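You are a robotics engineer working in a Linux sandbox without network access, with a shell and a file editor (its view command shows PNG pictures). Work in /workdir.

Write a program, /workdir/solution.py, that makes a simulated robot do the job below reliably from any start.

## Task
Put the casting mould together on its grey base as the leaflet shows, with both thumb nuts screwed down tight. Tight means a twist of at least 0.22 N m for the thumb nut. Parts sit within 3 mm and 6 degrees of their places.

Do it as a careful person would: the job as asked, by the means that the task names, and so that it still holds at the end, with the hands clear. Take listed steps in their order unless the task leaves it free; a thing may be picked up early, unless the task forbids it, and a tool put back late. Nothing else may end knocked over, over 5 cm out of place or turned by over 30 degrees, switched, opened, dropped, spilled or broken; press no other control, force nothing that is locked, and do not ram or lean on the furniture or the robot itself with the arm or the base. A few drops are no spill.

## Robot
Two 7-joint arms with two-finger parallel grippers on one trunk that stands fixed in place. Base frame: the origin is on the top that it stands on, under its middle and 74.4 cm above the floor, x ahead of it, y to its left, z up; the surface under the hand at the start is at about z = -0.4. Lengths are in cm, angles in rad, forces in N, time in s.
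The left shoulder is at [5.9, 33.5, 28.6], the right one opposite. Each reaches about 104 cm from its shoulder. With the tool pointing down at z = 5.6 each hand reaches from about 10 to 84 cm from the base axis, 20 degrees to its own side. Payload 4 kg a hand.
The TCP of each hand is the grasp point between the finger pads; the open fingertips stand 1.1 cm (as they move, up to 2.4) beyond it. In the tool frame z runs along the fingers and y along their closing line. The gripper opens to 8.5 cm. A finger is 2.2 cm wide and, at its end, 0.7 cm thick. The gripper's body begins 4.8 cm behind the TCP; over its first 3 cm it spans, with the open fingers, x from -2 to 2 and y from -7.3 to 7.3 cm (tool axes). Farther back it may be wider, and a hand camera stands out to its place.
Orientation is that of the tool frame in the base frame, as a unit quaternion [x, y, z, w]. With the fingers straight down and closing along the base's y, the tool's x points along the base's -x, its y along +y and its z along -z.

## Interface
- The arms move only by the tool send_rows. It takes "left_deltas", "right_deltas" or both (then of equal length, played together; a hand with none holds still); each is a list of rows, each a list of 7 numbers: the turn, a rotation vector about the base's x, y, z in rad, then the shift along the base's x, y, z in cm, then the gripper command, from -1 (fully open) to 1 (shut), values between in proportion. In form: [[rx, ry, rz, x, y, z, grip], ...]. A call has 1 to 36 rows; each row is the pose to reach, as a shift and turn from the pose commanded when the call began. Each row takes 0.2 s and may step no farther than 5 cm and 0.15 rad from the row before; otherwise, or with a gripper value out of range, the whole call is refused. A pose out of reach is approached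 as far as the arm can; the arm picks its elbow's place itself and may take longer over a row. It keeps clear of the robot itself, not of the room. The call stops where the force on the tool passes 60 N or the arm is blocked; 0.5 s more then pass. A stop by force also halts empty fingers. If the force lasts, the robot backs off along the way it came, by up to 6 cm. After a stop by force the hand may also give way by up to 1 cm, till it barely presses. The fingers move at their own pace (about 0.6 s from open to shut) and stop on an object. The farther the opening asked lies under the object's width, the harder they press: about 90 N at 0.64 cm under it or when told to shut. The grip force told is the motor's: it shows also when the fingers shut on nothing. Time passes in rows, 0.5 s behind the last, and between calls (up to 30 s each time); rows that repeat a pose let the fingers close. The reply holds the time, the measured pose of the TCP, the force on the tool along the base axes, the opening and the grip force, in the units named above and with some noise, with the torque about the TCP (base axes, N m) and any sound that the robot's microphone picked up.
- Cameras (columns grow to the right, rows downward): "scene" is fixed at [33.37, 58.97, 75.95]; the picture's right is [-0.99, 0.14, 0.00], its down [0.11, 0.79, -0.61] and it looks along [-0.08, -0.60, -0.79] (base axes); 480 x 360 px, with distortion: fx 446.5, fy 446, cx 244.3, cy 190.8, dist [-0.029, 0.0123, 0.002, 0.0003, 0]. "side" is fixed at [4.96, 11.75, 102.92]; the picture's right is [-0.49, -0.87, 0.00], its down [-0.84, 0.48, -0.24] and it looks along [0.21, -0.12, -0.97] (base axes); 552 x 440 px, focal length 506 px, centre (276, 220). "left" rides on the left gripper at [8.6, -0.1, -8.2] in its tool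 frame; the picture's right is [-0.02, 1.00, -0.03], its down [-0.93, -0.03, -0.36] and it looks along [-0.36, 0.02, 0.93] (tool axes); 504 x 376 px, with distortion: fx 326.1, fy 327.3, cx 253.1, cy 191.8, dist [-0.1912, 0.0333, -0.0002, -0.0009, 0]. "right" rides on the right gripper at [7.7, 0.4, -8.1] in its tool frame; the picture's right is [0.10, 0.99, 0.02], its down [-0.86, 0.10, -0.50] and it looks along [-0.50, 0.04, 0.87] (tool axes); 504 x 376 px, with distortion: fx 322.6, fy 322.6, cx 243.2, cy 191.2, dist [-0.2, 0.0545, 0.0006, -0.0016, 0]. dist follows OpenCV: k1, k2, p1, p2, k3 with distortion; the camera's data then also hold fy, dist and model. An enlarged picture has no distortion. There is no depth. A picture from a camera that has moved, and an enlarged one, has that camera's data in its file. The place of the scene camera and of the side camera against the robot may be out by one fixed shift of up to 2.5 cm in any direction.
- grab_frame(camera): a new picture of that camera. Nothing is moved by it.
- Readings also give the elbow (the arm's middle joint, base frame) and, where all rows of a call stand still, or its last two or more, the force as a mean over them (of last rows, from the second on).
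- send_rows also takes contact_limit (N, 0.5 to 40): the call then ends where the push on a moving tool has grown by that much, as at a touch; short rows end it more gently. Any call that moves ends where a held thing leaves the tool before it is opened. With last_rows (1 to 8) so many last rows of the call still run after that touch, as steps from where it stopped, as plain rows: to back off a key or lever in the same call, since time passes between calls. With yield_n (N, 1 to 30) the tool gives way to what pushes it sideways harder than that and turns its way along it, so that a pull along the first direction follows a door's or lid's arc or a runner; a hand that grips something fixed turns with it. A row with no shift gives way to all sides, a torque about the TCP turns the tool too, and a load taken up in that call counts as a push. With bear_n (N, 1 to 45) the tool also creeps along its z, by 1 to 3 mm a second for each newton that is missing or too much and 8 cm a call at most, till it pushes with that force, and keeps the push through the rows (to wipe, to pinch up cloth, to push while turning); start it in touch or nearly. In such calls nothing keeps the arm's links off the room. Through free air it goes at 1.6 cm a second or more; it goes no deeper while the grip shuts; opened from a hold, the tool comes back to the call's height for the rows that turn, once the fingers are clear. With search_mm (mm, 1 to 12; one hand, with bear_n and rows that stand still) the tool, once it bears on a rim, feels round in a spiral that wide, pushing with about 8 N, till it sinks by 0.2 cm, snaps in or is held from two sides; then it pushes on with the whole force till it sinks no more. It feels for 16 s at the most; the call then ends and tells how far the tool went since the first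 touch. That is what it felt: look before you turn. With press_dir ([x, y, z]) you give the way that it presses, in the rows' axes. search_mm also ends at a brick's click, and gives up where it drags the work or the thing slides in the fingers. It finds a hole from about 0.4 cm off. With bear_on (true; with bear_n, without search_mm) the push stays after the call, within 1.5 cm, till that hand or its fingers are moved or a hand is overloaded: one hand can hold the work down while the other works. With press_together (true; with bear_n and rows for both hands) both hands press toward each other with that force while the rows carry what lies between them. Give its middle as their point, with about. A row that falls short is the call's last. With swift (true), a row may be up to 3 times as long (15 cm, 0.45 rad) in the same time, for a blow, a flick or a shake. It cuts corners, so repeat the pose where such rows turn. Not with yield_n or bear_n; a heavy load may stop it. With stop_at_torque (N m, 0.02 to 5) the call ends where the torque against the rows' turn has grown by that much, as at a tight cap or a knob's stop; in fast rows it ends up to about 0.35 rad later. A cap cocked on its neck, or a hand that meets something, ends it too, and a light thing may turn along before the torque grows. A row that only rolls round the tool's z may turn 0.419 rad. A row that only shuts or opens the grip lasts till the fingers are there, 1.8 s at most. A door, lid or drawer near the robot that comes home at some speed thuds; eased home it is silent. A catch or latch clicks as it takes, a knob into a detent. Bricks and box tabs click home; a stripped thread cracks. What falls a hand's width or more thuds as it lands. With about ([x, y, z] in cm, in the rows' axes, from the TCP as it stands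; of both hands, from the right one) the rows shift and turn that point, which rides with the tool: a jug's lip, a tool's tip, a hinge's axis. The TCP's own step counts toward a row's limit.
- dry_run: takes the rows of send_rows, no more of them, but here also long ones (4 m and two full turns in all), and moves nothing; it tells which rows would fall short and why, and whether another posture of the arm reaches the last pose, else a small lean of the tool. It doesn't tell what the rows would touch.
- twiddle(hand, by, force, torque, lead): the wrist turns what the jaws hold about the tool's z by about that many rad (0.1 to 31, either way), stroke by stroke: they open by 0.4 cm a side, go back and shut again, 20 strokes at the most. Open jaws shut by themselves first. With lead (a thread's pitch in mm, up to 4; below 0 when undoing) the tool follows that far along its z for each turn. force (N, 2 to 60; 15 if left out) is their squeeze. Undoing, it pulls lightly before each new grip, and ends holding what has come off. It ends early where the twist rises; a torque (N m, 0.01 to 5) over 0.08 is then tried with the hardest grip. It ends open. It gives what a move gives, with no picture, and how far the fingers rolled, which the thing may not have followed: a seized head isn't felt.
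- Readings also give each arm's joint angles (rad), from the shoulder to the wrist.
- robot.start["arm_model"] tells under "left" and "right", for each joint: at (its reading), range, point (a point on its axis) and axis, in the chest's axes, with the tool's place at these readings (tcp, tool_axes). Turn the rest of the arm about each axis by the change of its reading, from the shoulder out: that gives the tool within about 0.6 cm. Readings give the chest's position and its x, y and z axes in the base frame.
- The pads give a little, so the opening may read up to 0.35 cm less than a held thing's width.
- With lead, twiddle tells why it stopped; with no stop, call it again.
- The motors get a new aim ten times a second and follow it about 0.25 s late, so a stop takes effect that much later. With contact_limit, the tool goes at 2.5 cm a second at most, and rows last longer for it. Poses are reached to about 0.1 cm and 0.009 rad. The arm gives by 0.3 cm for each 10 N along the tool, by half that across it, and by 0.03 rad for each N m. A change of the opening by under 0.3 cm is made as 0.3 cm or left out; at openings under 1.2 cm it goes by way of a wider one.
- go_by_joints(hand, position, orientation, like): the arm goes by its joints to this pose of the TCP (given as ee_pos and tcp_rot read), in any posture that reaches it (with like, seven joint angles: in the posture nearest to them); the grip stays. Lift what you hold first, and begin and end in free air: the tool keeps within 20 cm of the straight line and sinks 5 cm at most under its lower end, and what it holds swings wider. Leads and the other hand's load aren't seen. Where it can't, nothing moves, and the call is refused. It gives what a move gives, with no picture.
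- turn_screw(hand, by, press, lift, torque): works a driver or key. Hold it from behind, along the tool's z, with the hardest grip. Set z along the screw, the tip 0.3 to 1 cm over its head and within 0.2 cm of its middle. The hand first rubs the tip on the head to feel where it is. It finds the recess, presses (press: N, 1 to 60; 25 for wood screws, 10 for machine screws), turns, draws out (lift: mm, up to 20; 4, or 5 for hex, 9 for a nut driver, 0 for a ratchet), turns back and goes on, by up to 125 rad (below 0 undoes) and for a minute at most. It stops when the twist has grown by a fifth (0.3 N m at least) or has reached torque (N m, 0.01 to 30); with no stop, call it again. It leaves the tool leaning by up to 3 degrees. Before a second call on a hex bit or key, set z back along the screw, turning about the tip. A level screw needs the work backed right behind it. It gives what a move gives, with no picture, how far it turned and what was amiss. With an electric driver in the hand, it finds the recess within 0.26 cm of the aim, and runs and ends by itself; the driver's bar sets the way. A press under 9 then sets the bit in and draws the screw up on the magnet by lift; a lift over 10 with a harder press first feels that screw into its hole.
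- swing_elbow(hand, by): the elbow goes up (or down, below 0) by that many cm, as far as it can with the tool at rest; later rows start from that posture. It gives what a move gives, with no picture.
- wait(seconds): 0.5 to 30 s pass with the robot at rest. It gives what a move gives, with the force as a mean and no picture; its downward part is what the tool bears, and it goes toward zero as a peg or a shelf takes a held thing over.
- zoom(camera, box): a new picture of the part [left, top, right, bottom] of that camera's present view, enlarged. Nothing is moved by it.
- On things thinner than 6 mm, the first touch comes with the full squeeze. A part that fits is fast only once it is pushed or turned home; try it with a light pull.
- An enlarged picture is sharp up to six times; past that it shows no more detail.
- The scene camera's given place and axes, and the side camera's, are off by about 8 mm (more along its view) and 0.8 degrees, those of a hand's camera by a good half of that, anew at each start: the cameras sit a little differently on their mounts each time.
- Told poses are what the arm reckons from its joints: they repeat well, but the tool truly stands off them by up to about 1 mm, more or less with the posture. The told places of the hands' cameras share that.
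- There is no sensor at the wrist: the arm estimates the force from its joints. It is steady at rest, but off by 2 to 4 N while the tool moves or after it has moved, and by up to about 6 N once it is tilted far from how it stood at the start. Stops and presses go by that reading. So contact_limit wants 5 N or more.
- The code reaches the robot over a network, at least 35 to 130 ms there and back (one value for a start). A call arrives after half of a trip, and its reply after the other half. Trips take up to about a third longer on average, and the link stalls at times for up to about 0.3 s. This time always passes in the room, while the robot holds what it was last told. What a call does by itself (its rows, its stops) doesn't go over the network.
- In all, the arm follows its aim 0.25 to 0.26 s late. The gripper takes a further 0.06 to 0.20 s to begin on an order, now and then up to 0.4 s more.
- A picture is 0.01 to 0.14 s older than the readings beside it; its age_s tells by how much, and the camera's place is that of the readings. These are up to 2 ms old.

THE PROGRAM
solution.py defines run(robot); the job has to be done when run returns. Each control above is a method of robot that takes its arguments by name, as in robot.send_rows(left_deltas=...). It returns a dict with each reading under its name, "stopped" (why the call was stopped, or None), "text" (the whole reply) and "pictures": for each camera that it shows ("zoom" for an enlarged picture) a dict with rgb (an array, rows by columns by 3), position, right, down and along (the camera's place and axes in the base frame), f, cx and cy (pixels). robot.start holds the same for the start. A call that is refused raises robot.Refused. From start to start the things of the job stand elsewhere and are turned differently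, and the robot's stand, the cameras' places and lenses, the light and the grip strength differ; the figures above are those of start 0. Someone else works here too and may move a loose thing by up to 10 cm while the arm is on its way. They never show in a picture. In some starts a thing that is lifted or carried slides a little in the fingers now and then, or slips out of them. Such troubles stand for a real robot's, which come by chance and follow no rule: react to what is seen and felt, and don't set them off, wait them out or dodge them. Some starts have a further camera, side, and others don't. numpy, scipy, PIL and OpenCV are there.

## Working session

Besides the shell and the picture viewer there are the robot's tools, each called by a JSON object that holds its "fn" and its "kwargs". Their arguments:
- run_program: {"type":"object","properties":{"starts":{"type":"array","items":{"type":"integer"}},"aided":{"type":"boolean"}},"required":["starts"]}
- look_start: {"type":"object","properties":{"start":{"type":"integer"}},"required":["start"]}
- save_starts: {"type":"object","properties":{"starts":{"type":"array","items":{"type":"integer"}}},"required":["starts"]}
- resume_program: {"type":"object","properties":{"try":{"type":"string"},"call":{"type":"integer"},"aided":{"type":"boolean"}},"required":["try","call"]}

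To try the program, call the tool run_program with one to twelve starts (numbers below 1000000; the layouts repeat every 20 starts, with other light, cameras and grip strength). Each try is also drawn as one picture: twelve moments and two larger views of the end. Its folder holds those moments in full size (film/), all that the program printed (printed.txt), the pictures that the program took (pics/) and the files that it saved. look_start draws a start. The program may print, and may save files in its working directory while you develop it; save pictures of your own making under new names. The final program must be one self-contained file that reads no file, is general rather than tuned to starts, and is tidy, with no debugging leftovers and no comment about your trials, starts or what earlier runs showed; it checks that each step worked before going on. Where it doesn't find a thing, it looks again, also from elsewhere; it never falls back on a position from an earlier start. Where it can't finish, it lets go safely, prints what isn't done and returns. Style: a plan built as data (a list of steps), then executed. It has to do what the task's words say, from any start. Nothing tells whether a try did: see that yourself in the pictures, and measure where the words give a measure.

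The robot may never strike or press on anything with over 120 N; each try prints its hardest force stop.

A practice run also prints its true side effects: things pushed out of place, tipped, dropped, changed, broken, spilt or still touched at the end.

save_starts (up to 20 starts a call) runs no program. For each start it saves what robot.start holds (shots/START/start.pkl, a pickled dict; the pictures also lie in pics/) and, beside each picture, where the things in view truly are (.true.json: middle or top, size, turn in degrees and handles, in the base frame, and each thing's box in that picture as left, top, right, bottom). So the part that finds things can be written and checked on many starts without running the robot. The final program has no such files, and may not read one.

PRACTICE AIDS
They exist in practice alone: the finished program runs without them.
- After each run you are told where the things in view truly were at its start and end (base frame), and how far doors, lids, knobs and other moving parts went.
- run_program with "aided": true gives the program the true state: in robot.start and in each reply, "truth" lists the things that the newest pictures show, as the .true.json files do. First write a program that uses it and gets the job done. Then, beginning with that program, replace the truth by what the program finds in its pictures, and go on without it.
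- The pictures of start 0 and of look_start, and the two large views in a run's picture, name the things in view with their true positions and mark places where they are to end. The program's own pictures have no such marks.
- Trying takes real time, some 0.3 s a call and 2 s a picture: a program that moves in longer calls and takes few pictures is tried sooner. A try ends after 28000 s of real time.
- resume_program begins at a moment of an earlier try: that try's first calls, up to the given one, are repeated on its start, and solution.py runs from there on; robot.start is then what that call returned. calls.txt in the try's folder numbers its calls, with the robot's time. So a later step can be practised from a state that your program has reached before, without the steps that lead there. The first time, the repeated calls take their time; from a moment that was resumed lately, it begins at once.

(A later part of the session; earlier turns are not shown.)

```bash
cd /workdir && ./build.sh && wc -l solution.py src/*.py && cat build.sh && cat src/a_geom.py src/b_kit.py
```

```text
  2513 solution.py
   245 src/a_geom.py
   165 src/b_kit.py
   206 src/c_vision.py
   272 src/d_arm.py
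   267 src/e_find.py
   586 src/f_scene.py
   772 src/g_job.py
  5026 total
#!/bin/bash
cd /workdir; cat src/*.py "$@" > solution.py
"""Puts the casting mould together on its base, in the order of the leaflet.

The hand cameras are calibrated on the marks printed on the base. Each part is found
by fitting its edge model to pictures, is measured again in the fingers right over its
seat, is lowered by feel, and is looked at once more after it is let go.
Lengths are in cm, angles in rad, forces in N; a pose is a 4 x 4 matrix.
"""
import itertools
from collections import namedtuple
from contextlib import suppress
from dataclasses import dataclass

import cv2
import numpy as np
from scipy.fft import irfft2, rfft2
from scipy.optimize import least_squares
from scipy.spatial import KDTree
from scipy.spatial.transform import Rotation

HANDS = ("left", "right")
X, Y, Z = np.eye(3)
PI = np.pi


# ---------------------------------------------------------------- poses

def shift(*offset):
    pose = np.eye(4)
    pose[:3, 3] = np.ravel(offset)
    return pose


def turn(vector):
    pose = np.eye(4)
    pose[:3, :3] = cv2.Rodrigues(np.array(vector, float))[0]
    return pose


def inverse(pose):
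    return np.linalg.inv(pose)


def apply(pose, points):
    return points @ pose[:3, :3].T + pose[:3, 3]


def unit(vectors):
    return vectors / np.maximum(np.linalg.norm(vectors, axis=-1, keepdims=True), 1e-9)


def make_pose(position, axes):
    pose = shift(position)
    pose[:3, :3] = Rotation.from_matrix(np.transpose(axes)).as_matrix()
    return pose


def pointing(position, target):
    """A pose whose z points at the target."""
    along = unit(np.subtract(target, position, dtype=float))
    right = unit(np.cross(along, (1, 0.13, 0.07)))
    return make_pose(position, [right, np.cross(along, right), along])


def swung(pose, target):
    """The pose turned the shortest way till its z points at the target, and taken there."""
    way = unit(apply(inverse(pose), target))
    return make_pose(target, (pose @ turn(np.arccos(way[2]) * unit(np.cross(Z, way))))[:3, :3].T)


def difference(start, end):
    """The shift and the turn from one pose to another, in the axes they are given in."""
    rotation = Rotation.from_matrix(end[:3, :3] @ start[:3, :3].T)
    return np.r_[end[:3, 3] - start[:3, 3], rotation.as_rotvec()]


def moved(pose, change):
    """The pose after a change as difference() gives it."""
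    result = turn(change[3:]) @ pose
    result[:3, 3] = pose[:3, 3] + change[:3]
    return result


def raised(pose, height):
    return shift(0, 0, height) @ pose


def scaled(pose, scale):
    return shift(pose[:3, 3] * (scale - 1)) @ pose


def distance(one, other):
    return np.linalg.norm(one[:3, 3] - other[:3, 3])


def angle(one, other):
    return np.linalg.norm(difference(one, other)[3:])


def yaw_of(pose):
    return np.arctan2(pose[1, 0], pose[0, 0])


# ---------------------------------------------------------------- solids

class Box(namedtuple("Box", "pose half corner")):
    """A box whose edges along its z are rounded by `corner`."""

    def at(self, pose):
        return Box(pose @ self.pose, self.half, self.corner)

    def gap(self, points):
        """Signed distance of points from the surface."""
        out = np.abs((points - self.pose[:3, 3]) @ self.pose[:3, :3]) - self.half
        flat = out[:, :2] + self.corner
        side = np.hypot(*np.maximum(flat, 0).T) + np.minimum(flat.max(1), 0) - self.corner
        return (np.hypot(np.maximum(side, 0), np.maximum(out[:, 2], 0))
                + np.minimum(np.maximum(side, out[:, 2]), 0))

    def hides(self, points, eye, grow):
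        """Which points the box, grown by so much, hides from the eye."""
        start = (points - self.pose[:3, 3]) @ self.pose[:3, :3]
        ray = (eye - points) @ self.pose[:3, :3] + 1e-12
        half = self.half + grow
        near, far = (-half - start) / ray, (half - start) / ray
        enter = np.maximum(np.minimum(near, far).max(1), 0)
        leave = np.minimum(np.maximum(near, far).min(1), 1)
        if not self.corner:
            return enter < leave
        start, ray = start[:, :2], ray[:, :2]
        deepest = start + np.clip(-(start * ray).sum(1) / (ray * ray).sum(1), enter, leave)[:, None] * ray
        out = np.maximum(np.abs(deepest) - self.half[:2] + self.corner, 0)
        return (enter < leave) & (np.hypot(*out.T) < self.corner + grow)


def box(xs, ys, zs, corner=0.0):
    ends = np.array([xs, ys, zs], float)
    return Box(shift(ends.mean(1)), np.abs(ends[:, 1] - ends[:, 0]) / 2, corner)


def column(x, y, radius, zs):
    return box((x - radius, x + radius), (y - radius, y + radius), zs, radius)


# ---------------------------------------------------------------- edge models
# An edge sample is a row of: point, tangent, the two faces' normals, the edge's radius.

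def rectangle(half_x, half_y, corner=0.0, middle=(0, 0)):
    """An outline, counter-clockwise."""
    points = []
    for quarter, signs in enumerate(((1, 1), (-1, 1), (-1, -1), (1, -1))):
        for a in (quarter + np.linspace(0, 1, 7 if corner else 1)) * PI / 2:
            points.append(np.multiply(signs, (half_x - corner, half_y - corner))
                          + corner * np.array([np.cos(a), np.sin(a)]))
    return np.array(points) + middle


def circle(radius, middle=(0, 0), count=48):
    a = np.arange(count) * 2 * PI / count
    return radius * np.c_[np.cos(a), np.sin(a)] + middle


def sides(outline):
    """The start, length, direction and outward normal of each side of an outline."""
    starts = np.c_[outline, np.zeros(len(outline))]
    spans = np.roll(starts, -1, 0) - starts
    return list(zip(starts, np.linalg.norm(spans, axis=1), unit(spans), np.cross(unit(spans), Z)))


def rim(outline, z, step, facing=1, radius=0.0, flat=False):
    """Samples round a level outline; a flat one is seen from every side, like print."""
    rows, owed = [], 0.5
    for start, length, along, outward in sides(outline):
        owed += length / step
        count, owed = int(owed), owed % 1
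        for i in range(count):
            point = start + along * length * (i + 1) / (count + 1) + z * Z
            rows.append(np.r_[point, along, facing * Z, -facing * Z if flat else outward, radius])
    return rows


def prism(outline, bottom, top, step, radius):
    """Samples of all edges of an outline drawn out along z."""
    rows = rim(outline, top, step, 1, radius) + rim(outline, bottom, step, -1, radius)
    faces = sides(outline)
    for (*_, before), (start, _, _, after) in zip(faces[-1:] + faces, faces):
        rounded = radius if np.cross(before, after)[2] > 0.9 else 0.0
        for z in np.linspace(bottom, top, max(int((top - bottom) / step), 4) + 3)[1:-1]:
            rows.append(np.r_[start + z * Z, Z, before, after, rounded])
    return rows


def stood_up(rows):
    """Samples of a plate drawn in the x-y plane, stood upright."""
    rows = np.array(rows)
    vectors = rows[:, :12].reshape(-1, 3) @ turn(PI / 2 * X)[:3, :3].T
    return list(np.c_[vectors.reshape(-1, 12), rows[:, 12]])


def mirrored(right_half):
    right_half = np.array(right_half, float)
    return np.r_[right_half, right_half[::-1] * (-1, 1)]


class Shape:
    """Edge samples and solid boxes of a thing, scaled to the size of this kit."""

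    def __init__(self, edges, boxes, scale=1.0):
        edges = np.array(edges)
        self.points, self.radii = edges[:, :3] * scale, edges[:, 12:] * scale
        self.tangents, self.first, self.second = edges[:, 3:6], edges[:, 6:9], edges[:, 9:12]
        self.boxes = [Box(scaled(b.pose, scale), b.half * scale, b.corner * scale) for b in boxes]
        self.half = np.abs(self.points).max(0)
        self.reach = np.linalg.norm(self.points, axis=1).max()

    def edges(self, pose):
        turned = [vectors @ pose[:3, :3].T for vectors in (self.tangents, self.first, self.second)]
        return np.hstack([apply(pose, self.points), *turned, self.radii])

    def solids(self, pose):
        return [b.at(pose) for b in self.boxes]

    def unlike(self, pose):
        """The shape with only those edges that it would not have at another pose."""
        apart = KDTree(apply(pose, self.points)).query(self.points)[0] > 0.2
        return Shape(self.edges(np.eye(4))[apart], self.boxes)

    def contour(self, pose, eye):
        """The points, tangents and weights of the edges that show from the eye."""
        eye = apply(inverse(pose), eye)
        view = unit(eye - self.points)
        first, second = (self.first * view).sum(1) > 0, (self.second * view).sum(1) > 0
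        outline = first != second
        keep = outline | (first & ((self.first * self.second).sum(1) < 0.5))
        outline, view, tangents = outline[keep], view[keep], self.tangents[keep]
        points, outward = self.points[keep], (self.first + self.second)[keep]
        shown = np.linalg.norm(np.cross(tangents, view), axis=1) > 0.2
        for b in self.boxes:
            shown &= ~b.hides(points, eye, -0.015)
        across = unit(np.cross(tangents, view))
        across *= np.sign((across * outward).sum(1))[:, None]
        bulge = np.where(outline[:, None], across, unit(outward))
        points = points + self.radii[keep] * (bulge - outward)
        return (apply(pose, points[shown]), tangents[shown] @ pose[:3, :3].T,
                np.where(outline, 1.0, 0.25)[shown])


# ---------------------------------------------------------------- the kit
# Proportions of the parts. The kit's size is one factor on them, measured at each start.
# A part's origin is its middle; the base's is the middle of its top, with x along the studs,
# and the rack's the middle of its foot.

BASE_THICKNESS, STUD_X, STUD_TOP, PEG_TOP = 1.8, 7.568, 5.525, 0.79
CORE_AT, POST_AT, WALL_TOP, COLLAR_TOP = 2.45, 4.9, 4.0, 4.8
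RACK_FLOOR, RACK_TOP, RACK_SLOTS = 0.64, 1.36, 2.9 * (np.arange(6) - 2.5)
CORE_HALF, NUT_RADIUS, NUT_HALF, NUT_TRAVEL, PITCH = 0.9, 1.21, 0.64, 0.62, 0.1
GREY = 90.0  # the brightness that the base is given in all pictures
BOTH = (1, -1)


def base_model():
    edges = prism(rectangle(9.25, 6.84, 0.5), -BASE_THICKNESS, 0, 0.7, 0.07)
    marks = [rectangle(4.512, 0.191), rectangle(0.191, 4.512)]
    boxes = [box((-9.25, 9.25), (-6.84, 6.84), (-BASE_THICKNESS, 0), 0.5)]
    for i in BOTH:
        ring, square, stud = (i * CORE_AT, i * CORE_AT), (i * CORE_AT, -i * CORE_AT), (i * STUD_X, 0)
        marks += [circle(1.559, ring), circle(1.339, ring),
                  rectangle(1.433, 1.433, 0.26, square), rectangle(1.2125, 1.2125, 0, square)]
        marks += [rectangle(0.845, 0.845, 0, (i * POST_AT, j * POST_AT)) for j in BOTH]
        edges += prism(circle(0.3, stud, 24), 0, STUD_TOP - 0.08, 0.3, 0.0)
        boxes += [column(*stud, 0.3, (0, STUD_TOP)), column(*ring, 0.4, (0, PEG_TOP)),
                  column(*square, 0.4, (0, PEG_TOP))]
    return edges + [row for mark in marks for row in rim(mark, 0, 0.35, flat=True)], boxes


def rack_model():
    edges = prism(rectangle(6.0, 8.7, 0.6), 0, RACK_TOP, 0.35, 0.05)
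    edges += [row for y in RACK_SLOTS for row in rim(rectangle(4.8, 0.27, 0, (0, y)), RACK_TOP, 0.35, flat=True)]
    bars = np.sort(np.r_[-8.7, 8.7, RACK_SLOTS - 0.27, RACK_SLOTS + 0.27]).reshape(-1, 2)
    return edges, ([box((-6, 6), ys, (0, RACK_TOP)) for ys in bars] + [box((-6, 6), (-8.7, 8.7), (0, RACK_FLOOR))]
                   + [box((4.8 * i, 6 * i), (-8.7, 8.7), (0, RACK_TOP)) for i in BOTH])


def leaflet_model():
    """The leaflet's outline and its lowest panels, in shares of its width."""
    frames = [rectangle(0.5, 0.375, 0, (0, 0.38)), rectangle(0.11, 0.082, 0, (0.238, 0.116))]
    frames += [rectangle(0.24, 0.105, 0, (0.24 * i, 0.13)) for i in BOTH]
    return stood_up([row for frame in frames for row in rim(frame, 0, 0.035, flat=True)]), []


def round_core_model():
    edges = [row for row in prism(circle(1.6), -CORE_HALF, CORE_HALF, 0.12, 0.02) if row[2] < 0.65]
    edges += rim(circle(1.6), CORE_HALF, 0.12, 1, 0.3) + rim(circle(0.44), -CORE_HALF, 0.07, flat=True)
    return edges, [column(0, 0, 1.6, (-CORE_HALF, CORE_HALF))]


def square_core_model():
    edges = prism(rectangle(1.45, 1.45, 0.32), -CORE_HALF, CORE_HALF, 0.14, 0.08)
    edges += rim(rectangle(0.45, 0.45), -CORE_HALF, 0.07, flat=True)
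    return edges, [box((-1.45, 1.45), (-1.45, 1.45), (-CORE_HALF, CORE_HALF), 0.32)]


def post_model():
    face = np.array([(0.8, -0.25), (0.4, -0.25), (0.4, 0.25), (0.8, 0.25), (0.8, 0.8)])
    outline = np.vstack([face @ turn(i * PI / 2 * Z)[:2, :2].T for i in range(4)])
    ribs = [box((0.25 * i, 0.8 * i), (0.25 * j, 0.8 * j), (-2.5, 2.5)) for i in BOTH for j in BOTH]
    edges = prism(outline, -2.5, 2.5, 0.3, 0.035)
    edges += rim(outline, 2.5, 0.17, 1, 0.035) + rim(outline, -2.5, 0.17, -1, 0.035)
    return edges, ribs + [box((-0.4, 0.4), (-0.4, 0.4), (-2.5, 2.5))]


def plate_model(right_half, blocks):
    boxes = [box((i * x0, i * x1), (-0.2, 0.2), zs) for x0, x1, *zs in blocks
             for i in (BOTH if x0 > 0 else (1,))]
    return stood_up(prism(mirrored(right_half), -0.2, 0.2, 0.18, 0.035)), boxes


def wall_model():
    return plate_model([(4.45, -2), (4.45, 2), (0.25, 2), (0.25, 1.05)],
                       [(-4.45, 4.45, -2, 1.05), (0.25, 4.45, -2, 2)])


def blue_divider_model():
    return plate_model([(4.65, -2), (4.65, 1.11), (5.63, 1.11), (5.63, 2), (0.26, 2), (0.26, -0.04)],
                       [(-4.65, 4.65, -2, -0.04), (0.26, 4.65, -2, 2), (0.26, 5.63, 1.11, 2)])


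def yellow_divider_model():
    return plate_model([(0.26, 0.04), (0.26, -2), (4.65, -2), (4.65, 1.11), (5.63, 1.11), (5.63, 2)],
                       [(-4.65, 4.65, 0.04, 2), (0.26, 4.65, -2, 2), (-5.63, 5.63, 1.11, 2)])


def collar_model():
    edges = prism(rectangle(8.68, 5.865, 0.66), -0.4, 0.4, 0.35, 0.04)
    edges += prism(rectangle(4.585, 4.585)[::-1], -0.4, 0.4, 0.35, 0.04)
    boxes = []
    for i in BOTH:
        edges += rim(circle(0.38, (i * STUD_X, 0)), 0.4, 0.12, flat=True)
        boxes += [box((4.585 * i, 8.68 * i), (-5.865, 5.865), (-0.4, 0.4)),
                  box((-8, 8), (4.585 * i, 5.865 * i), (-0.4, 0.4))]
    return edges, boxes


def nut_model():
    head, boss = (-0.16, NUT_HALF), (-NUT_HALF, 0)
    edges = prism(circle(NUT_RADIUS), *head, 0.1, 0.08) + prism(circle(0.7), *boss, 0.1, 0.0)
    edges += [row for i in BOTH for row in rim(circle(0.35), i * NUT_HALF, 0.06, flat=True)]
    return edges, [column(0, 0, NUT_RADIUS, head), column(0, 0, 0.7, boss)]


@dataclass(frozen=True)
class Colour:
    """Ranges of hue (degrees), saturation and brightness."""
    hue: tuple = (0, 360)
    saturation: tuple = (0, 1)
    brightness: float = 0

    def mask(self, rgb):
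        hue, saturation, value = cv2.split(cv2.cvtColor(rgb, cv2.COLOR_RGB2HSV))
        return (((hue - self.hue[0]) % 360 <= self.hue[1] - self.hue[0]) & (value > self.brightness)
                & (saturation >= self.saturation[0]) & (saturation <= self.saturation[1]))


Pinch = namedtuple("Pinch", "pose width")


def pinches(points, width, count=1, attitude=np.eye(4)):
    """Places to grip a part, with the fingers pointing down it and closing in `count` directions."""
    return [Pinch(attitude @ shift(point) @ turn(2 * PI * i / count * Z) @ turn(PI * Y), width)
            for point in points for i in range(count)]


@dataclass(frozen=True, eq=False)
class Kind:
    """A sort of part."""
    name: str
    model: object
    colour: Colour
    turns: int          # in how many turns about its z it looks the same; 0 for all
    entry: float        # how far it slides into its seat
    pinches: list
    spares: list        # further pinches, for a part that has fallen
    plate: bool = False
    reversible: bool = False


FLIP = turn(PI * X)
WAYS_UP = (np.eye(4), FLIP)
SIDEWAYS = turn(PI / 2 * X)
# A plate that has fallen may also be taken across its edges, by a corner, by its foot or by an end.
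FALLEN_PLATE = (pinches([(2.9, 0, 0), (-2.9, 0, 0), (1.5, 0, 0), (-1.5, 0, 0)], 4.0, 2, SIDEWAYS)
                + pinches([(3.6, 0, 1.2)], 0.4, 2) + pinches([(2, 0, 1.2), (3.6, 0, 1.2)], 0.4, 2, FLIP)
                + pinches([(0, 0, 3.7)], 0.4, 2, turn(PI / 2 * Y)))
MAT, WOOD = Colour((160, 275), (0.08, 1)), Colour((5, 65), (0.24, 1))
ROUND_CORE = Kind("round core", round_core_model, Colour((315, 358), (0.22, 0.6)), 0, PEG_TOP,
                  pinches([(0, 0, 0.25)], 3.2), pinches([(0, 0, 0.8)], 2 * CORE_HALF, 2, SIDEWAYS))
SQUARE_CORE = Kind("square core", square_core_model, Colour((85, 165), (0.12, 0.6)), 4, PEG_TOP,
                   pinches([(0, 0, 0.25)], 2.9), pinches([(0, 0, 0.8)], 2 * CORE_HALF, 2, SIDEWAYS))
POST = Kind("corner post", post_model, Colour(saturation=(0, 0.35), brightness=70), 4, 1.0,
            pinches([(0, 0, 1.5)], 1.6), pinches([(0, 0, 0)], 5.0, 1, SIDEWAYS), reversible=True)
WALL = Kind("mould wall", wall_model, Colour(saturation=(0, 0.17), brightness=135), 2, WALL_TOP,
            pinches([(0, 0, 1.2), (2, 0, 1.2), (-2, 0, 1.2)], 0.4), FALLEN_PLATE, plate=True)
BLUE_DIVIDER = Kind("blue divider", blue_divider_model, Colour((200, 240), (0.34, 1)), 2, WALL_TOP,
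                    WALL.pinches, FALLEN_PLATE, plate=True)
YELLOW_DIVIDER = Kind("yellow divider", yellow_divider_model, Colour((34, 62), (0.38, 1), 120), 2, WALL_TOP,
                      pinches([(2, 0, 1.2)], 0.4, 2), FALLEN_PLATE, plate=True)
COLLAR = Kind("pouring collar", collar_model, Colour((8, 35), (0.42, 1)), 2, STUD_TOP - WALL_TOP,
              pinches([(0, 5.225, 0)], 1.28, 2), pinches([(3, 5.225, 0), (-3, 5.225, 0)], 1.28, 2), reversible=True)
NUT = Kind("thumb nut", nut_model, Colour((28, 62), (0.4, 1)), 0, STUD_TOP - COLLAR_TOP - NUT_TRAVEL,
           pinches([(0, 0, 0.45)], 2 * NUT_RADIUS), pinches([(0, 0, 0.4)], 2 * NUT_HALF, 2, SIDEWAYS))
KINDS = (COLLAR, WALL, BLUE_DIVIDER, YELLOW_DIVIDER, ROUND_CORE, SQUARE_CORE, NUT, POST)
```

```bash
cd /workdir && cat src/g_job.py | head -420
```

```text
# ---------------------------------------------------------------- looking

# Where the cameras stand and what they look at, to cover the table.
LOOKOUTS = [("right", (30, -10, 40), (44, -12)), ("right", (32, -14, 40), (30, -24)),
            ("right", (22, -8, 38), (10, -14)), ("right", (32, 5, 40), (34, 5)),
            ("left", (30, 34, 40), (32, 32)), ("left", (22, 10, 38), (10, 14))]
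MORE_LOOKOUTS = [("left", (22, 48, 36), (12, 44)), ("left", (36, 22, 36), (42, 24)),
                 ("right", (38, -20, 36), (44, -24)), ("right", (28, -28, 36), (24, -38))]
# The last joint's angle, the tool's lean and its height over the base, for calibration.
CALIBRATION_VIEWS = [(2.4, 0, 20), (2.4, 0, 12), (1.2, 0.5, 12), (0, 0, 12), (0, -0.45, 14), (-1.6, 0.2, 12)]


Lead = namedtuple("Lead", "merit pose")


def best_first(leads):
    return sorted(leads, key=lambda lead: -lead.merit)


class Eyes:
    """Finds things with the hand cameras and keeps the scene up to date."""

    def __init__(self, hands, scene, pilot):
        self.hands, self.scene, self.pilot = hands, scene, pilot
        self.drift = np.zeros(3)  # a look that is repeated is taken from a little elsewhere

    def move_on(self):
        self.drift = self.pilot.random.uniform(-6, 6, 3) * (1, 1, 0)

    def overview(self, name, eye, target):
        """Four enlarged pictures from about that place; none if the arm can't get there."""
        hand = self.hands[HANDS.index(name)]
        stance = self.pilot.viewpoint(hand, hand.facing(eye + self.drift, (*target, 0) + self.drift))
        if not stance:
            return []
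        self.pilot.go(hand, stance)
        return [hand.picture(low, low + 0.52) for low in 0.48 * np.array([(0, 0), (1, 0), (0, 1), (1, 1)])]

    def survey(self):
        """Finds the base and the mat, calibrates the cameras, and notes where the parts lie."""
        scene = self.scene
        stops = [pictures for lookout in LOOKOUTS if (pictures := self.overview(*lookout))]
        found, scale = spot_base(stops if self.drift.any() else stops[-3:], scene.table + 2.2)
        self.move_on()
        if found.support < 0.5:
            raise Setback("the base was not found")
        scene.base = Part(None, Shape(*base_model(), scale), found.pose)
        scene.scale, scene.rack, scene.parts = scale, None, []
        for hand in self.hands:
            hand.balance *= GREY / grey_of(found.pose, scale, [p for p in itertools.chain(*stops) if p.hand is hand])
        with suppress(Setback):
            self.spot_room(stops)
        self.calibrate()
        self.spot_room(stops)
        corner = scene.mat @ shift(scene.edges[1] * Y)
        if picture := self.look_at(apply(corner, np.array([-3, 7, 2])), 9):
            scene.furnish(scene.mat, scene.edges, scene.leaflet, spot_neighbour(picture, corner))
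        scene.shapes = {kind: Shape(*kind.model(), scene.scale) for kind in KINDS}
        scene.parts = [Part(kind, scene.shapes[kind], scene.base.pose, astray=True)
                       for kind in KINDS for _ in seats_of(kind)]
        for kind in KINDS:
            self.spot(kind, stops)
        for lookout in MORE_LOOKOUTS:
            if any(part.astray for part in scene.parts) and (pictures := self.overview(*lookout)):
                for kind in filter(scene.strays, KINDS):
                    self.spot(kind, [pictures])
        self.spot_rack(stops)

    def spot_room(self, stops):
        pictures = list(itertools.chain(*stops))
        for picture in pictures:
            picture.hand.correct(picture)
        mat, edges = spot_mat(stops, self.scene.table)
        self.scene.furnish(mat, edges, spot_leaflet(pictures, mat))

    def calibrate(self):
        scene, sightings = self.scene, []
        for hand in self.hands[::-1]:
            greys = []
            for view in CALIBRATION_VIEWS[::1 if hand.joints[6] > 0.4 else -1]:
                stance = self.calibration_stance(hand, *view)
                if not stance:
                    continue
                self.pilot.go(hand, stance)
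                picture = hand.picture_of(scene.base.pose[None, :3, 3], 9)
                found = fit(scene.base.shape, scene.base.pose, [picture], (1.2, 1.2, 1.8, 0.02, 0.02, 0.06))
                found = closely(scene.base.shape, found.pose, [picture], (1, 1, 1, 0.1, 0.1, 0.1))
                if found.support > 0.75:
                    sightings.append((hand.name, picture.told, inverse(picture.pose) @ found.pose))
                    greys.append(grey_of(found.pose, scene.scale, [picture]))
            if len(greys) < 3:
                raise Setback(f"the {hand.name} camera saw too little of the base")
            hand.balance *= GREY / np.median(greys, 0)
        pose, scene.scale, corrections = calibrate(sightings, scene.scale)
        scene.base = Part(None, Shape(*base_model(), scene.scale), pose)
        scene.table = pose[2, 3] - BASE_THICKNESS * scene.scale
        for hand in self.hands:
            hand.correction = corrections[hand.name]

    def calibration_stance(self, hand, roll, tilt, height):
        middle = self.scene.base.pose[:3, 3]
        sideways = np.cross(Z, unit((middle - hand.chain.points[0]) * (1, 1, 0)))
        for lean in (0, 0.3, 0.6):
            poses = [shift(middle + height * Z) @ turn(lean * sideways) @ turn(yaw * Z) @ DOWN @ turn(tilt * Y)
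                     for yaw in np.arange(16) * PI / 8]
            stances = [self.pilot.viewpoint(hand, [pose]) for pose in poses]
            stance = cheapest(s._replace(cost=abs(s.joints[6] - roll)) for s in stances if s)
            if stance and stance.cost < 0.7:
                return stance
        return None

    def standing_height(self, kind):
        return self.scene.table + self.scene.shapes[kind].half[2] + kind.plate * RACK_FLOOR * self.scene.scale

    def stands(self, part):
        """Whether a part stands upright on the table or in the rack."""
        upright = abs(part.pose[2, 2]) if part.kind.reversible else part.pose[2, 2]
        return upright > 0.99 and abs(part.pose[2, 3] - self.standing_height(part.kind)) < 0.4

    def spot(self, kind, stops):
        """Finds the missing parts of a kind, as far as the pictures show them standing upright."""
        scene, shape = self.scene, self.scene.shapes[kind]
        hidden = [scene.floor(RACK_TOP * scene.scale)] if kind.plate else []
        found = []
        for pictures in stops:
            matches = standing_matches(kind, shape, pictures, self.standing_height(kind),
                                       area_around(pictures[0].eye, 38))
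            for score, pose in [match for match in matches if self.vacant(kind, match[1])][:6]:
                result = fit(shape, pose, pictures, (0.25, 0.25, 0.1, 0, 0, 0.3 / np.linalg.norm(shape.half[:2])),
                             hidden + scene.things() + scene.stand)
                if result.support > 0.72 and result.share > 0.4:
                    found.append((score + result.support, result.pose))
        for _, pose in sorted(found, key=lambda pair: -pair[0]):
            if scene.strays(kind) and self.vacant(kind, pose):
                scene.note(scene.strays(kind)[0], pose)

    def spot_rack(self, stops):
        """Finds the rack under the plates; a plate that is not in it is to be looked for."""
        scene, shape = self.scene, Shape(*rack_model(), self.scene.scale)
        plates = [part for part in scene.parts if part.kind.plate]
        poses = [plate.pose for plate in plates if not plate.astray]
        if len(poses) < 3:
            raise Setback("the rack was not found")
        inner = min(poses, key=lambda pose: sum(distance(pose, other) for other in poses))
        pictures = min(stops, key=lambda pictures: distance(pictures[0].pose, inner))
        fits = [fit(shape, inner @ shift(0, y, scene.table - inner[2, 3]), pictures,
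                    (0.3, 0.3, 0, 0, 0, 0.03), scene.solids()) for y in RACK_SLOTS * scene.scale]
        scene.rack = Part(None, shape, max(fits, key=lambda found: found.support).pose)
        for plate in plates:
            if plate not in scene.racked():
                plate.pose, plate.astray = scene.rack.pose, True
        if any(plate.astray for plate in plates):
            self.check_rack()

    def vacant(self, kind, pose):
        """Whether a part can stand here: not in another thing, nor among the neighbour's round caps."""
        scene = self.scene
        if kind.turns == 0 and (inverse(scene.mat) @ pose)[1, 3] > scene.edges[1]:
            return False
        if kind.plate and scene.rack and not scene.in_slot(scene.shapes[kind], pose):
            return False
        return clearance(np.array([[*pose[:3, 3], 0.7]]), scene.things() + scene.stand) > 0

    def look_at(self, target, reach, flaw=lambda ray: 12 * (1 - ray[2])):
        """A picture of what lies within reach of a target, from above unless flaw() says otherwise."""
        hand = self.pilot.look(target, flaw)
        return hand and hand.picture_of(target[None], reach)

    def places_round(self, pose):
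        """Places that cover the table, from that pose outward."""
        scene, (right, left) = self.scene, self.scene.edges
        grid = apply(scene.mat, np.array([(x, y, 3) for x in (-2, -17, -32, -47)
                                          for y in np.linspace(right + 5, left + 3, 7)]))
        here = np.r_[pose[:2, 3], scene.table + 3]
        return [here, *sorted(grid + self.drift, key=lambda place: np.linalg.norm(place - here))]

    def find_again(self, parts):
        """Finds the base or the rack, with the parts on it, after a push; gives the picture that shows it, or None."""
        scene, shape, last, span = self.scene, joined(parts), parts[0].pose, np.arange(-13, 13.1, 0.5)
        shifts = np.array([(x, y, 0) for x in span for y in span])
        self.move_on()
        if not (picture := self.look_at(last[:3, 3] + self.drift, 24)):
            return None
        field, rough = spread(sharp_lines(picture.rgb), 4), []
        for pose in (last @ turn(yaw * Z) for yaw in np.arange(-PI / 2, PI / 2, 0.04)):
            scores = glance(shape, pose, shifts, picture, field)
            rough.append(Lead(scores.max(), shift(shifts[scores.argmax()]) @ pose))
        found = max((fit(shape, pose, [picture], (0.6, 0.6, 0.1, 0, 0, 0.05), scene.solids(parts))
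                     for pose in [last] + [lead.pose for lead in best_first(rough)[:12]]), key=lambda f: f.evidence)
        if found.support < 0.55 or found.share < 0.5:
            return None
        move_together(parts, raised(found.pose, last[2, 3] - found.pose[2, 3]))
        return picture

    def check_rack(self):
        """Measures where the rack stands now, and looks for the missing plates in its slots."""
        if picture := self.find_again(self.scene.racked()):
            closer = picture.hand.picture_of(self.scene.rack.points(), 1.5)
            for kind in KINDS:
                if kind.plate and self.scene.strays(kind):
                    self.spot(kind, [[closer]])

    def search(self, part):
        """Looks all over the table for a part that may lie in any attitude."""
        scene = self.scene
        self.move_on()
        for place in self.places_round(part.pose):
            leads = [lead.pose for lead in self.leads(part, self.views(part, place, 9), []) if lead.merit > 0.2]
            for _ in range(2):
                near = [lead for lead in leads if distance(lead, leads[0]) < 4]
                leads = [lead for lead in leads if distance(lead, leads[0]) >= 4]
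                if near and (pose := self.confirm(part, near[:4])) is not None:
                    for other in scene.parts:
                        inside = clearance(skin(other.solids(), 0.7), part.shape.solids(pose)) < -0.3
                        other.astray |= inside and other.seat is None
                    scene.note(part, pose)
                    return
        part.missed += 1

    def views(self, part, place, border):
        """Pictures of a place from above and, if that one is promising, from two more sides."""
        things, rays, backdrops = self.scene.things([part]), [], []
        points = place + np.c_[circle(1, count=6), np.ones(6)]

        def flaw(ray):
            hidden = np.any([solid.hides(points, place + 35 * ray, 0) for solid in things], 0).mean()
            return 5 * hidden + sum(16 * abs(ray @ other - 0.72) for other in rays) if rays else 12 * (1 - ray[2])

        while len(rays) < 3 and (picture := self.look_at(place, part.shape.reach + border, flaw)):
            rays.append(unit(picture.eye - place))
            backdrops.append(Backdrop(picture, place, self.scene, part))
            if not backdrops[0].promising():
                return []
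        return backdrops

    def possible(self, part, pose, error):
        """Whether, within that error, a part rests so on something, and is not another one of its kind."""
        scene = self.scene
        if any(alike(part.kind, other.pose, pose @ flip, 1.2, 0.4) for other in scene.known() for flip in WAYS_UP
               if other.kind is part.kind):
            return False
        return abs(clearance(skin(part.shape.solids(pose), 0.8), [scene.floor(), *scene.things([part])])) < error

    def tumble(self, part, pose, backdrops):
        """Fits a part whose pose is only roughly known in every respect."""
        pictures = [backdrop.picture for backdrop in backdrops]
        for slack in (1.0, 0.4):
            pose = fit(part.shape, pose, pictures, slack * np.repeat((0.6, 0.2), 3), self.scene.solids([part])).pose
        scores, shares = np.transpose([b.verdict(self.snap(part, pose, b.picture).pose) for b in backdrops])
        return Lead(scores @ shares / (0.8 * shares + 0.2).sum(), pose)

    def snap(self, part, pose, picture):
        """Fits a part to one picture, by no more than a camera's place may be out."""
        return fit(part.shape, pose, [picture], (0.25, 0.25, 0.2, 0, 0, 0.01), self.scene.solids([part]),
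                   pointing(pose[:3, 3], picture.eye))

    def way_up(self, part, pose, pictures):
        """How much the pictures speak for a pose, and against the same one turned over."""
        if part.kind.reversible:
            return 0
        telling, solids, total = part.shape.unlike(FLIP), self.scene.solids([part]), 0
        for picture in pictures:
            seen, lines = self.snap(part, pose, picture).pose, sharp_lines(picture.rgb)
            weight = unit(apply(inverse(pose), picture.eye))[1] ** 2 if part.kind.plate else 0.2
            for sign, flip in zip(BOTH, WAYS_UP):
                for trace in traces_of(telling, seen @ flip, [picture], solids, seen):
                    found = trace.on(spread(lines, max(1.2, 0.04 * trace.zoom))) > 0.2
                    total += sign * weight * trace.weights @ (found - 0.5)
        return total

    def leads(self, part, backdrops, guesses):
        """The poses, the guesses among them, at which the pictures seem to show a part; the likeliest first."""
        rough, guesses = [], list(guesses)
        for backdrop in backdrops:
            for pose in tumbled_matches(part.kind, backdrop, 300):
                shifts = np.outer(np.arange(-9, 9.1, 0.3), unit(backdrop.picture.eye - pose[:3, 3]))
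                scores = sum(glance(part.shape, pose, shifts, b.picture, b.field) for b in backdrops)
                rough.append(Lead(scores.max(), shift(shifts[scores.argmax()]) @ pose))
        for _, pose in best_first(rough)[:500]:
            fresh = len(guesses) < 14 and not any(alike(part.kind, pose, other, 1.2, 0.35) for other in guesses)
            if fresh and self.possible(part, pose, 1.8) and max(b.tint(pose) for b in backdrops) > 0.15:
                guesses.append(pose)
        leads = best_first(self.tumble(part, pose, backdrops) for pose in guesses)
        leads += [self.tumble(part, lead.pose @ FLIP, backdrops) for lead in leads[:2]]
        return best_first(lead for lead in leads if self.possible(part, lead.pose, 0.7))

    def confirm(self, part, guesses):
        """The pose of a part as near pictures from three sides agree on it, or None."""
        backdrops = self.views(part, guesses[0][:3, 3], 2.5)
        leads = self.leads(part, backdrops, guesses) if len(backdrops) > 1 else []
        if not leads or leads[0].merit < 0.35:
            return None
        overturned = self.way_up(part, leads[0].pose, [backdrop.picture for backdrop in backdrops]) < 0
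        return self.settled(part, leads[0].pose @ WAYS_UP[int(overturned)])

    def settled(self, part, pose):
        """The pose made exact where it shows that the part lies level, or on the table."""
        up = pose[2, :3]
        axis = np.round(0.5 * up / np.cos(0.08))
        pose = pose @ turn(np.cross(axis, up))
        if not part.kind.turns:
            pose = pose @ turn(np.arctan2(pose[2, 1], pose[2, 0]) * Z)
        lift = apply(pose, part.shape.points)[:, 2].min() - self.scene.table
        return raised(pose, -lift) if lift < 0.3 else pose

    def refit(self, part, pictures, slack, pivot=None):
        return fit(part.shape, part.pose, pictures, slack, self.scene.solids([part]), pivot)

    def check_loose(self, hand, part, slack):
        """Looks whether a part still lies as it lay, and notes its exact place."""
        picture = hand.picture_of(part.points(), 1 + slack)
        spin = 0.1 * bool(part.kind.turns or abs(part.pose[2, 2]) < 0.99)
        found = self.refit(part, [picture], (slack, slack, 0.02, 0, 0, spin), shift(part.pose[:3, 3]))
        if found.support < 0.5:
            part.astray = True
            raise Setback(f"a {part.kind.name} is not where it was")
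        part.pose = found.pose

    def pictures_at(self, hand, points, border):
        """Pictures of something at a hand's fingers, by its own camera and by the other one."""
        own, other = (viewer.picture_of(points, border) for viewer in (hand, self.pilot.other(hand)))
        other.fingers += own.fingers
        return [own, other]

    def mould_pictures(self, hand, part, slack):
        """Pictures of a part at the mould from both hands, made to agree on where the mould is."""
        scene, mould, pictures = self.scene, joined(self.scene.built()), []
        others = scene.solids(scene.built()) + (part.solids() if part.astray else [])
        foot = shift(*part.pose[:2, 3], scene.base.pose[2, 3] + 1)
        points = np.vstack([part.points(), apply(foot, np.r_[np.eye(3), -np.eye(3)] * (4, 4, 1))])
        for picture in self.pictures_at(hand, points, 2.5):
            found = fit(mould, scene.base.pose, [picture], (slack, slack, 0.15, 0.002, 0.002, 0.05 * slack),
                        others, foot)
            if found.support > 0.45:
                if not pictures:
                    move_together(scene.built(), found.pose)
                picture.reseat(scene.base.pose @ inverse(found.pose))
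                pictures.append(picture)
        if not pictures:
            scene.base.astray = True
            raise Setback("the mould is not where it was")
        return pictures

    def check_held(self, hand, pictures, slack):
        """Measures how the part lies in the fingers."""
        part = hand.load
        for slide in (slack, 1.4):
            slip = (slide, 0.15, slide, 0.02, 0.3 * slide, 0.01)
            found = self.refit(part, pictures, slip, hand.pose @ shift(0, 0, 1.5))
            if found.support > 0.5:
                spin = difference(np.eye(4), inverse(found.pose) @ part.pose)[5] * (not part.kind.turns)
                part.pose = found.pose @ turn(spin * Z)
                hand.hold = inverse(part.pose) @ hand.pose
                if self.way_up(part, part.pose, pictures) < -2:
                    hand.hold = FLIP @ hand.hold
                    raise Setback(f"the {part.kind.name} is upside down in the fingers")
                return
        raise Setback(f"the {part.kind.name} does not show in the fingers")

    def sight_spot(self, hand, spot, slack):
        """Measures the held part over a free spot; gives that spot."""
        self.check_held(hand, self.pictures_at(hand, hand.load.points(), 2), slack)
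        return spot

    def sight_seat(self, hand, seat, slack):
        """Measures the held part against the mould; gives the pose at which it will go in."""
        part, scene = hand.load, self.scene
        pictures = self.mould_pictures(hand, part, slack)
        self.check_held(hand, pictures, slack)
        guides = scene.guides(part.shape, seat) if part.kind.plate else []
        for guide in guides:
            found = self.refit(guide, pictures, (0.06, 0.06, 0.01, 0, 0, 0.06 / guide.shape.half[0]))
            if found.support > 0.6 and found.share > 0.3:
                guide.pose = found.pose
        place = scene.base.pose @ seat
        if not guides:
            return place
        arms = np.array([difference(place, guide.pose)[:3] for guide in guides]) * (1, 1, 0)
        plays = np.array([difference(scene.base.pose @ guide.seat, guide.pose)[:3] for guide in guides]) * (1, 1, 0)
        return moved(place, np.r_[plays.mean(0), np.cross(arms, plays).sum(0) / (arms ** 2).sum()])

    def check_seated(self, hand, part):
        """Looks whether a part that was let go sits in its seat."""
        pictures = self.mould_pictures(hand, part, 0.25)
        found = self.refit(part, pictures, (0.2, 0.2, 0.3, 0.03, 0.03, 0.05 * bool(part.kind.turns)))
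        if found.support > 0.5:
            self.scene.note(part, found.pose)
        if part.seat is None:
            part.astray = True
            raise Setback(f"a {part.kind.name} does not sit in its place")

    def check_nut(self, hand, nut):
        """Measures where a nut is on its stud; gives the gap under it."""
        scene, pictures = self.scene, self.mould_pictures(hand, nut, 0.4)
        found = max((fit(nut.shape, raised(nut.pose, gap - scene.gap_under(nut)), pictures, (0.1, 0.1, 0.4, 0, 0, 0),
                         scene.solids([nut])) for gap in (0.1, 0.7)), key=lambda found: found.support)
        if found.support < 0.45:
            nut.seat, nut.astray = None, True
            raise Setback("a thumb nut does not show on its stud")
        nut.pose = found.pose
        return scene.gap_under(nut)


# ---------------------------------------------------------------- the work

# Where a part is tried in turn, round the place at which it should go in.
PROBES = [(0, 0), (0, 0), (0.06, 0), (-0.06, 0), (0, 0.06), (0, -0.06), *circle(0.12, count=8)]
ATTITUDES = [turn(vector) for vector in (0 * X, PI * X, PI / 2 * X, -PI / 2 * X, PI / 2 * Y, -PI / 2 * Y)]
TRIES = 12
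HOLDING_FORCE = 20
FREE_TWIST, SNUG_TWIST = 0.07, 0.13  # N m
# Single readings of the twist scatter widely. A nut is tight when, for so many readings, their mean is this high.
TIGHT = [(8, 0.55), (24, 0.45), (64, 0.34)]
# A weak grip slips before that. A nut is tight as well if, in so many strokes, the fingers ride over its ridges.
SLIPS, RIDGES = 3, 12
ROLLS = np.linspace(0, STROKE, 17)[1:]
```

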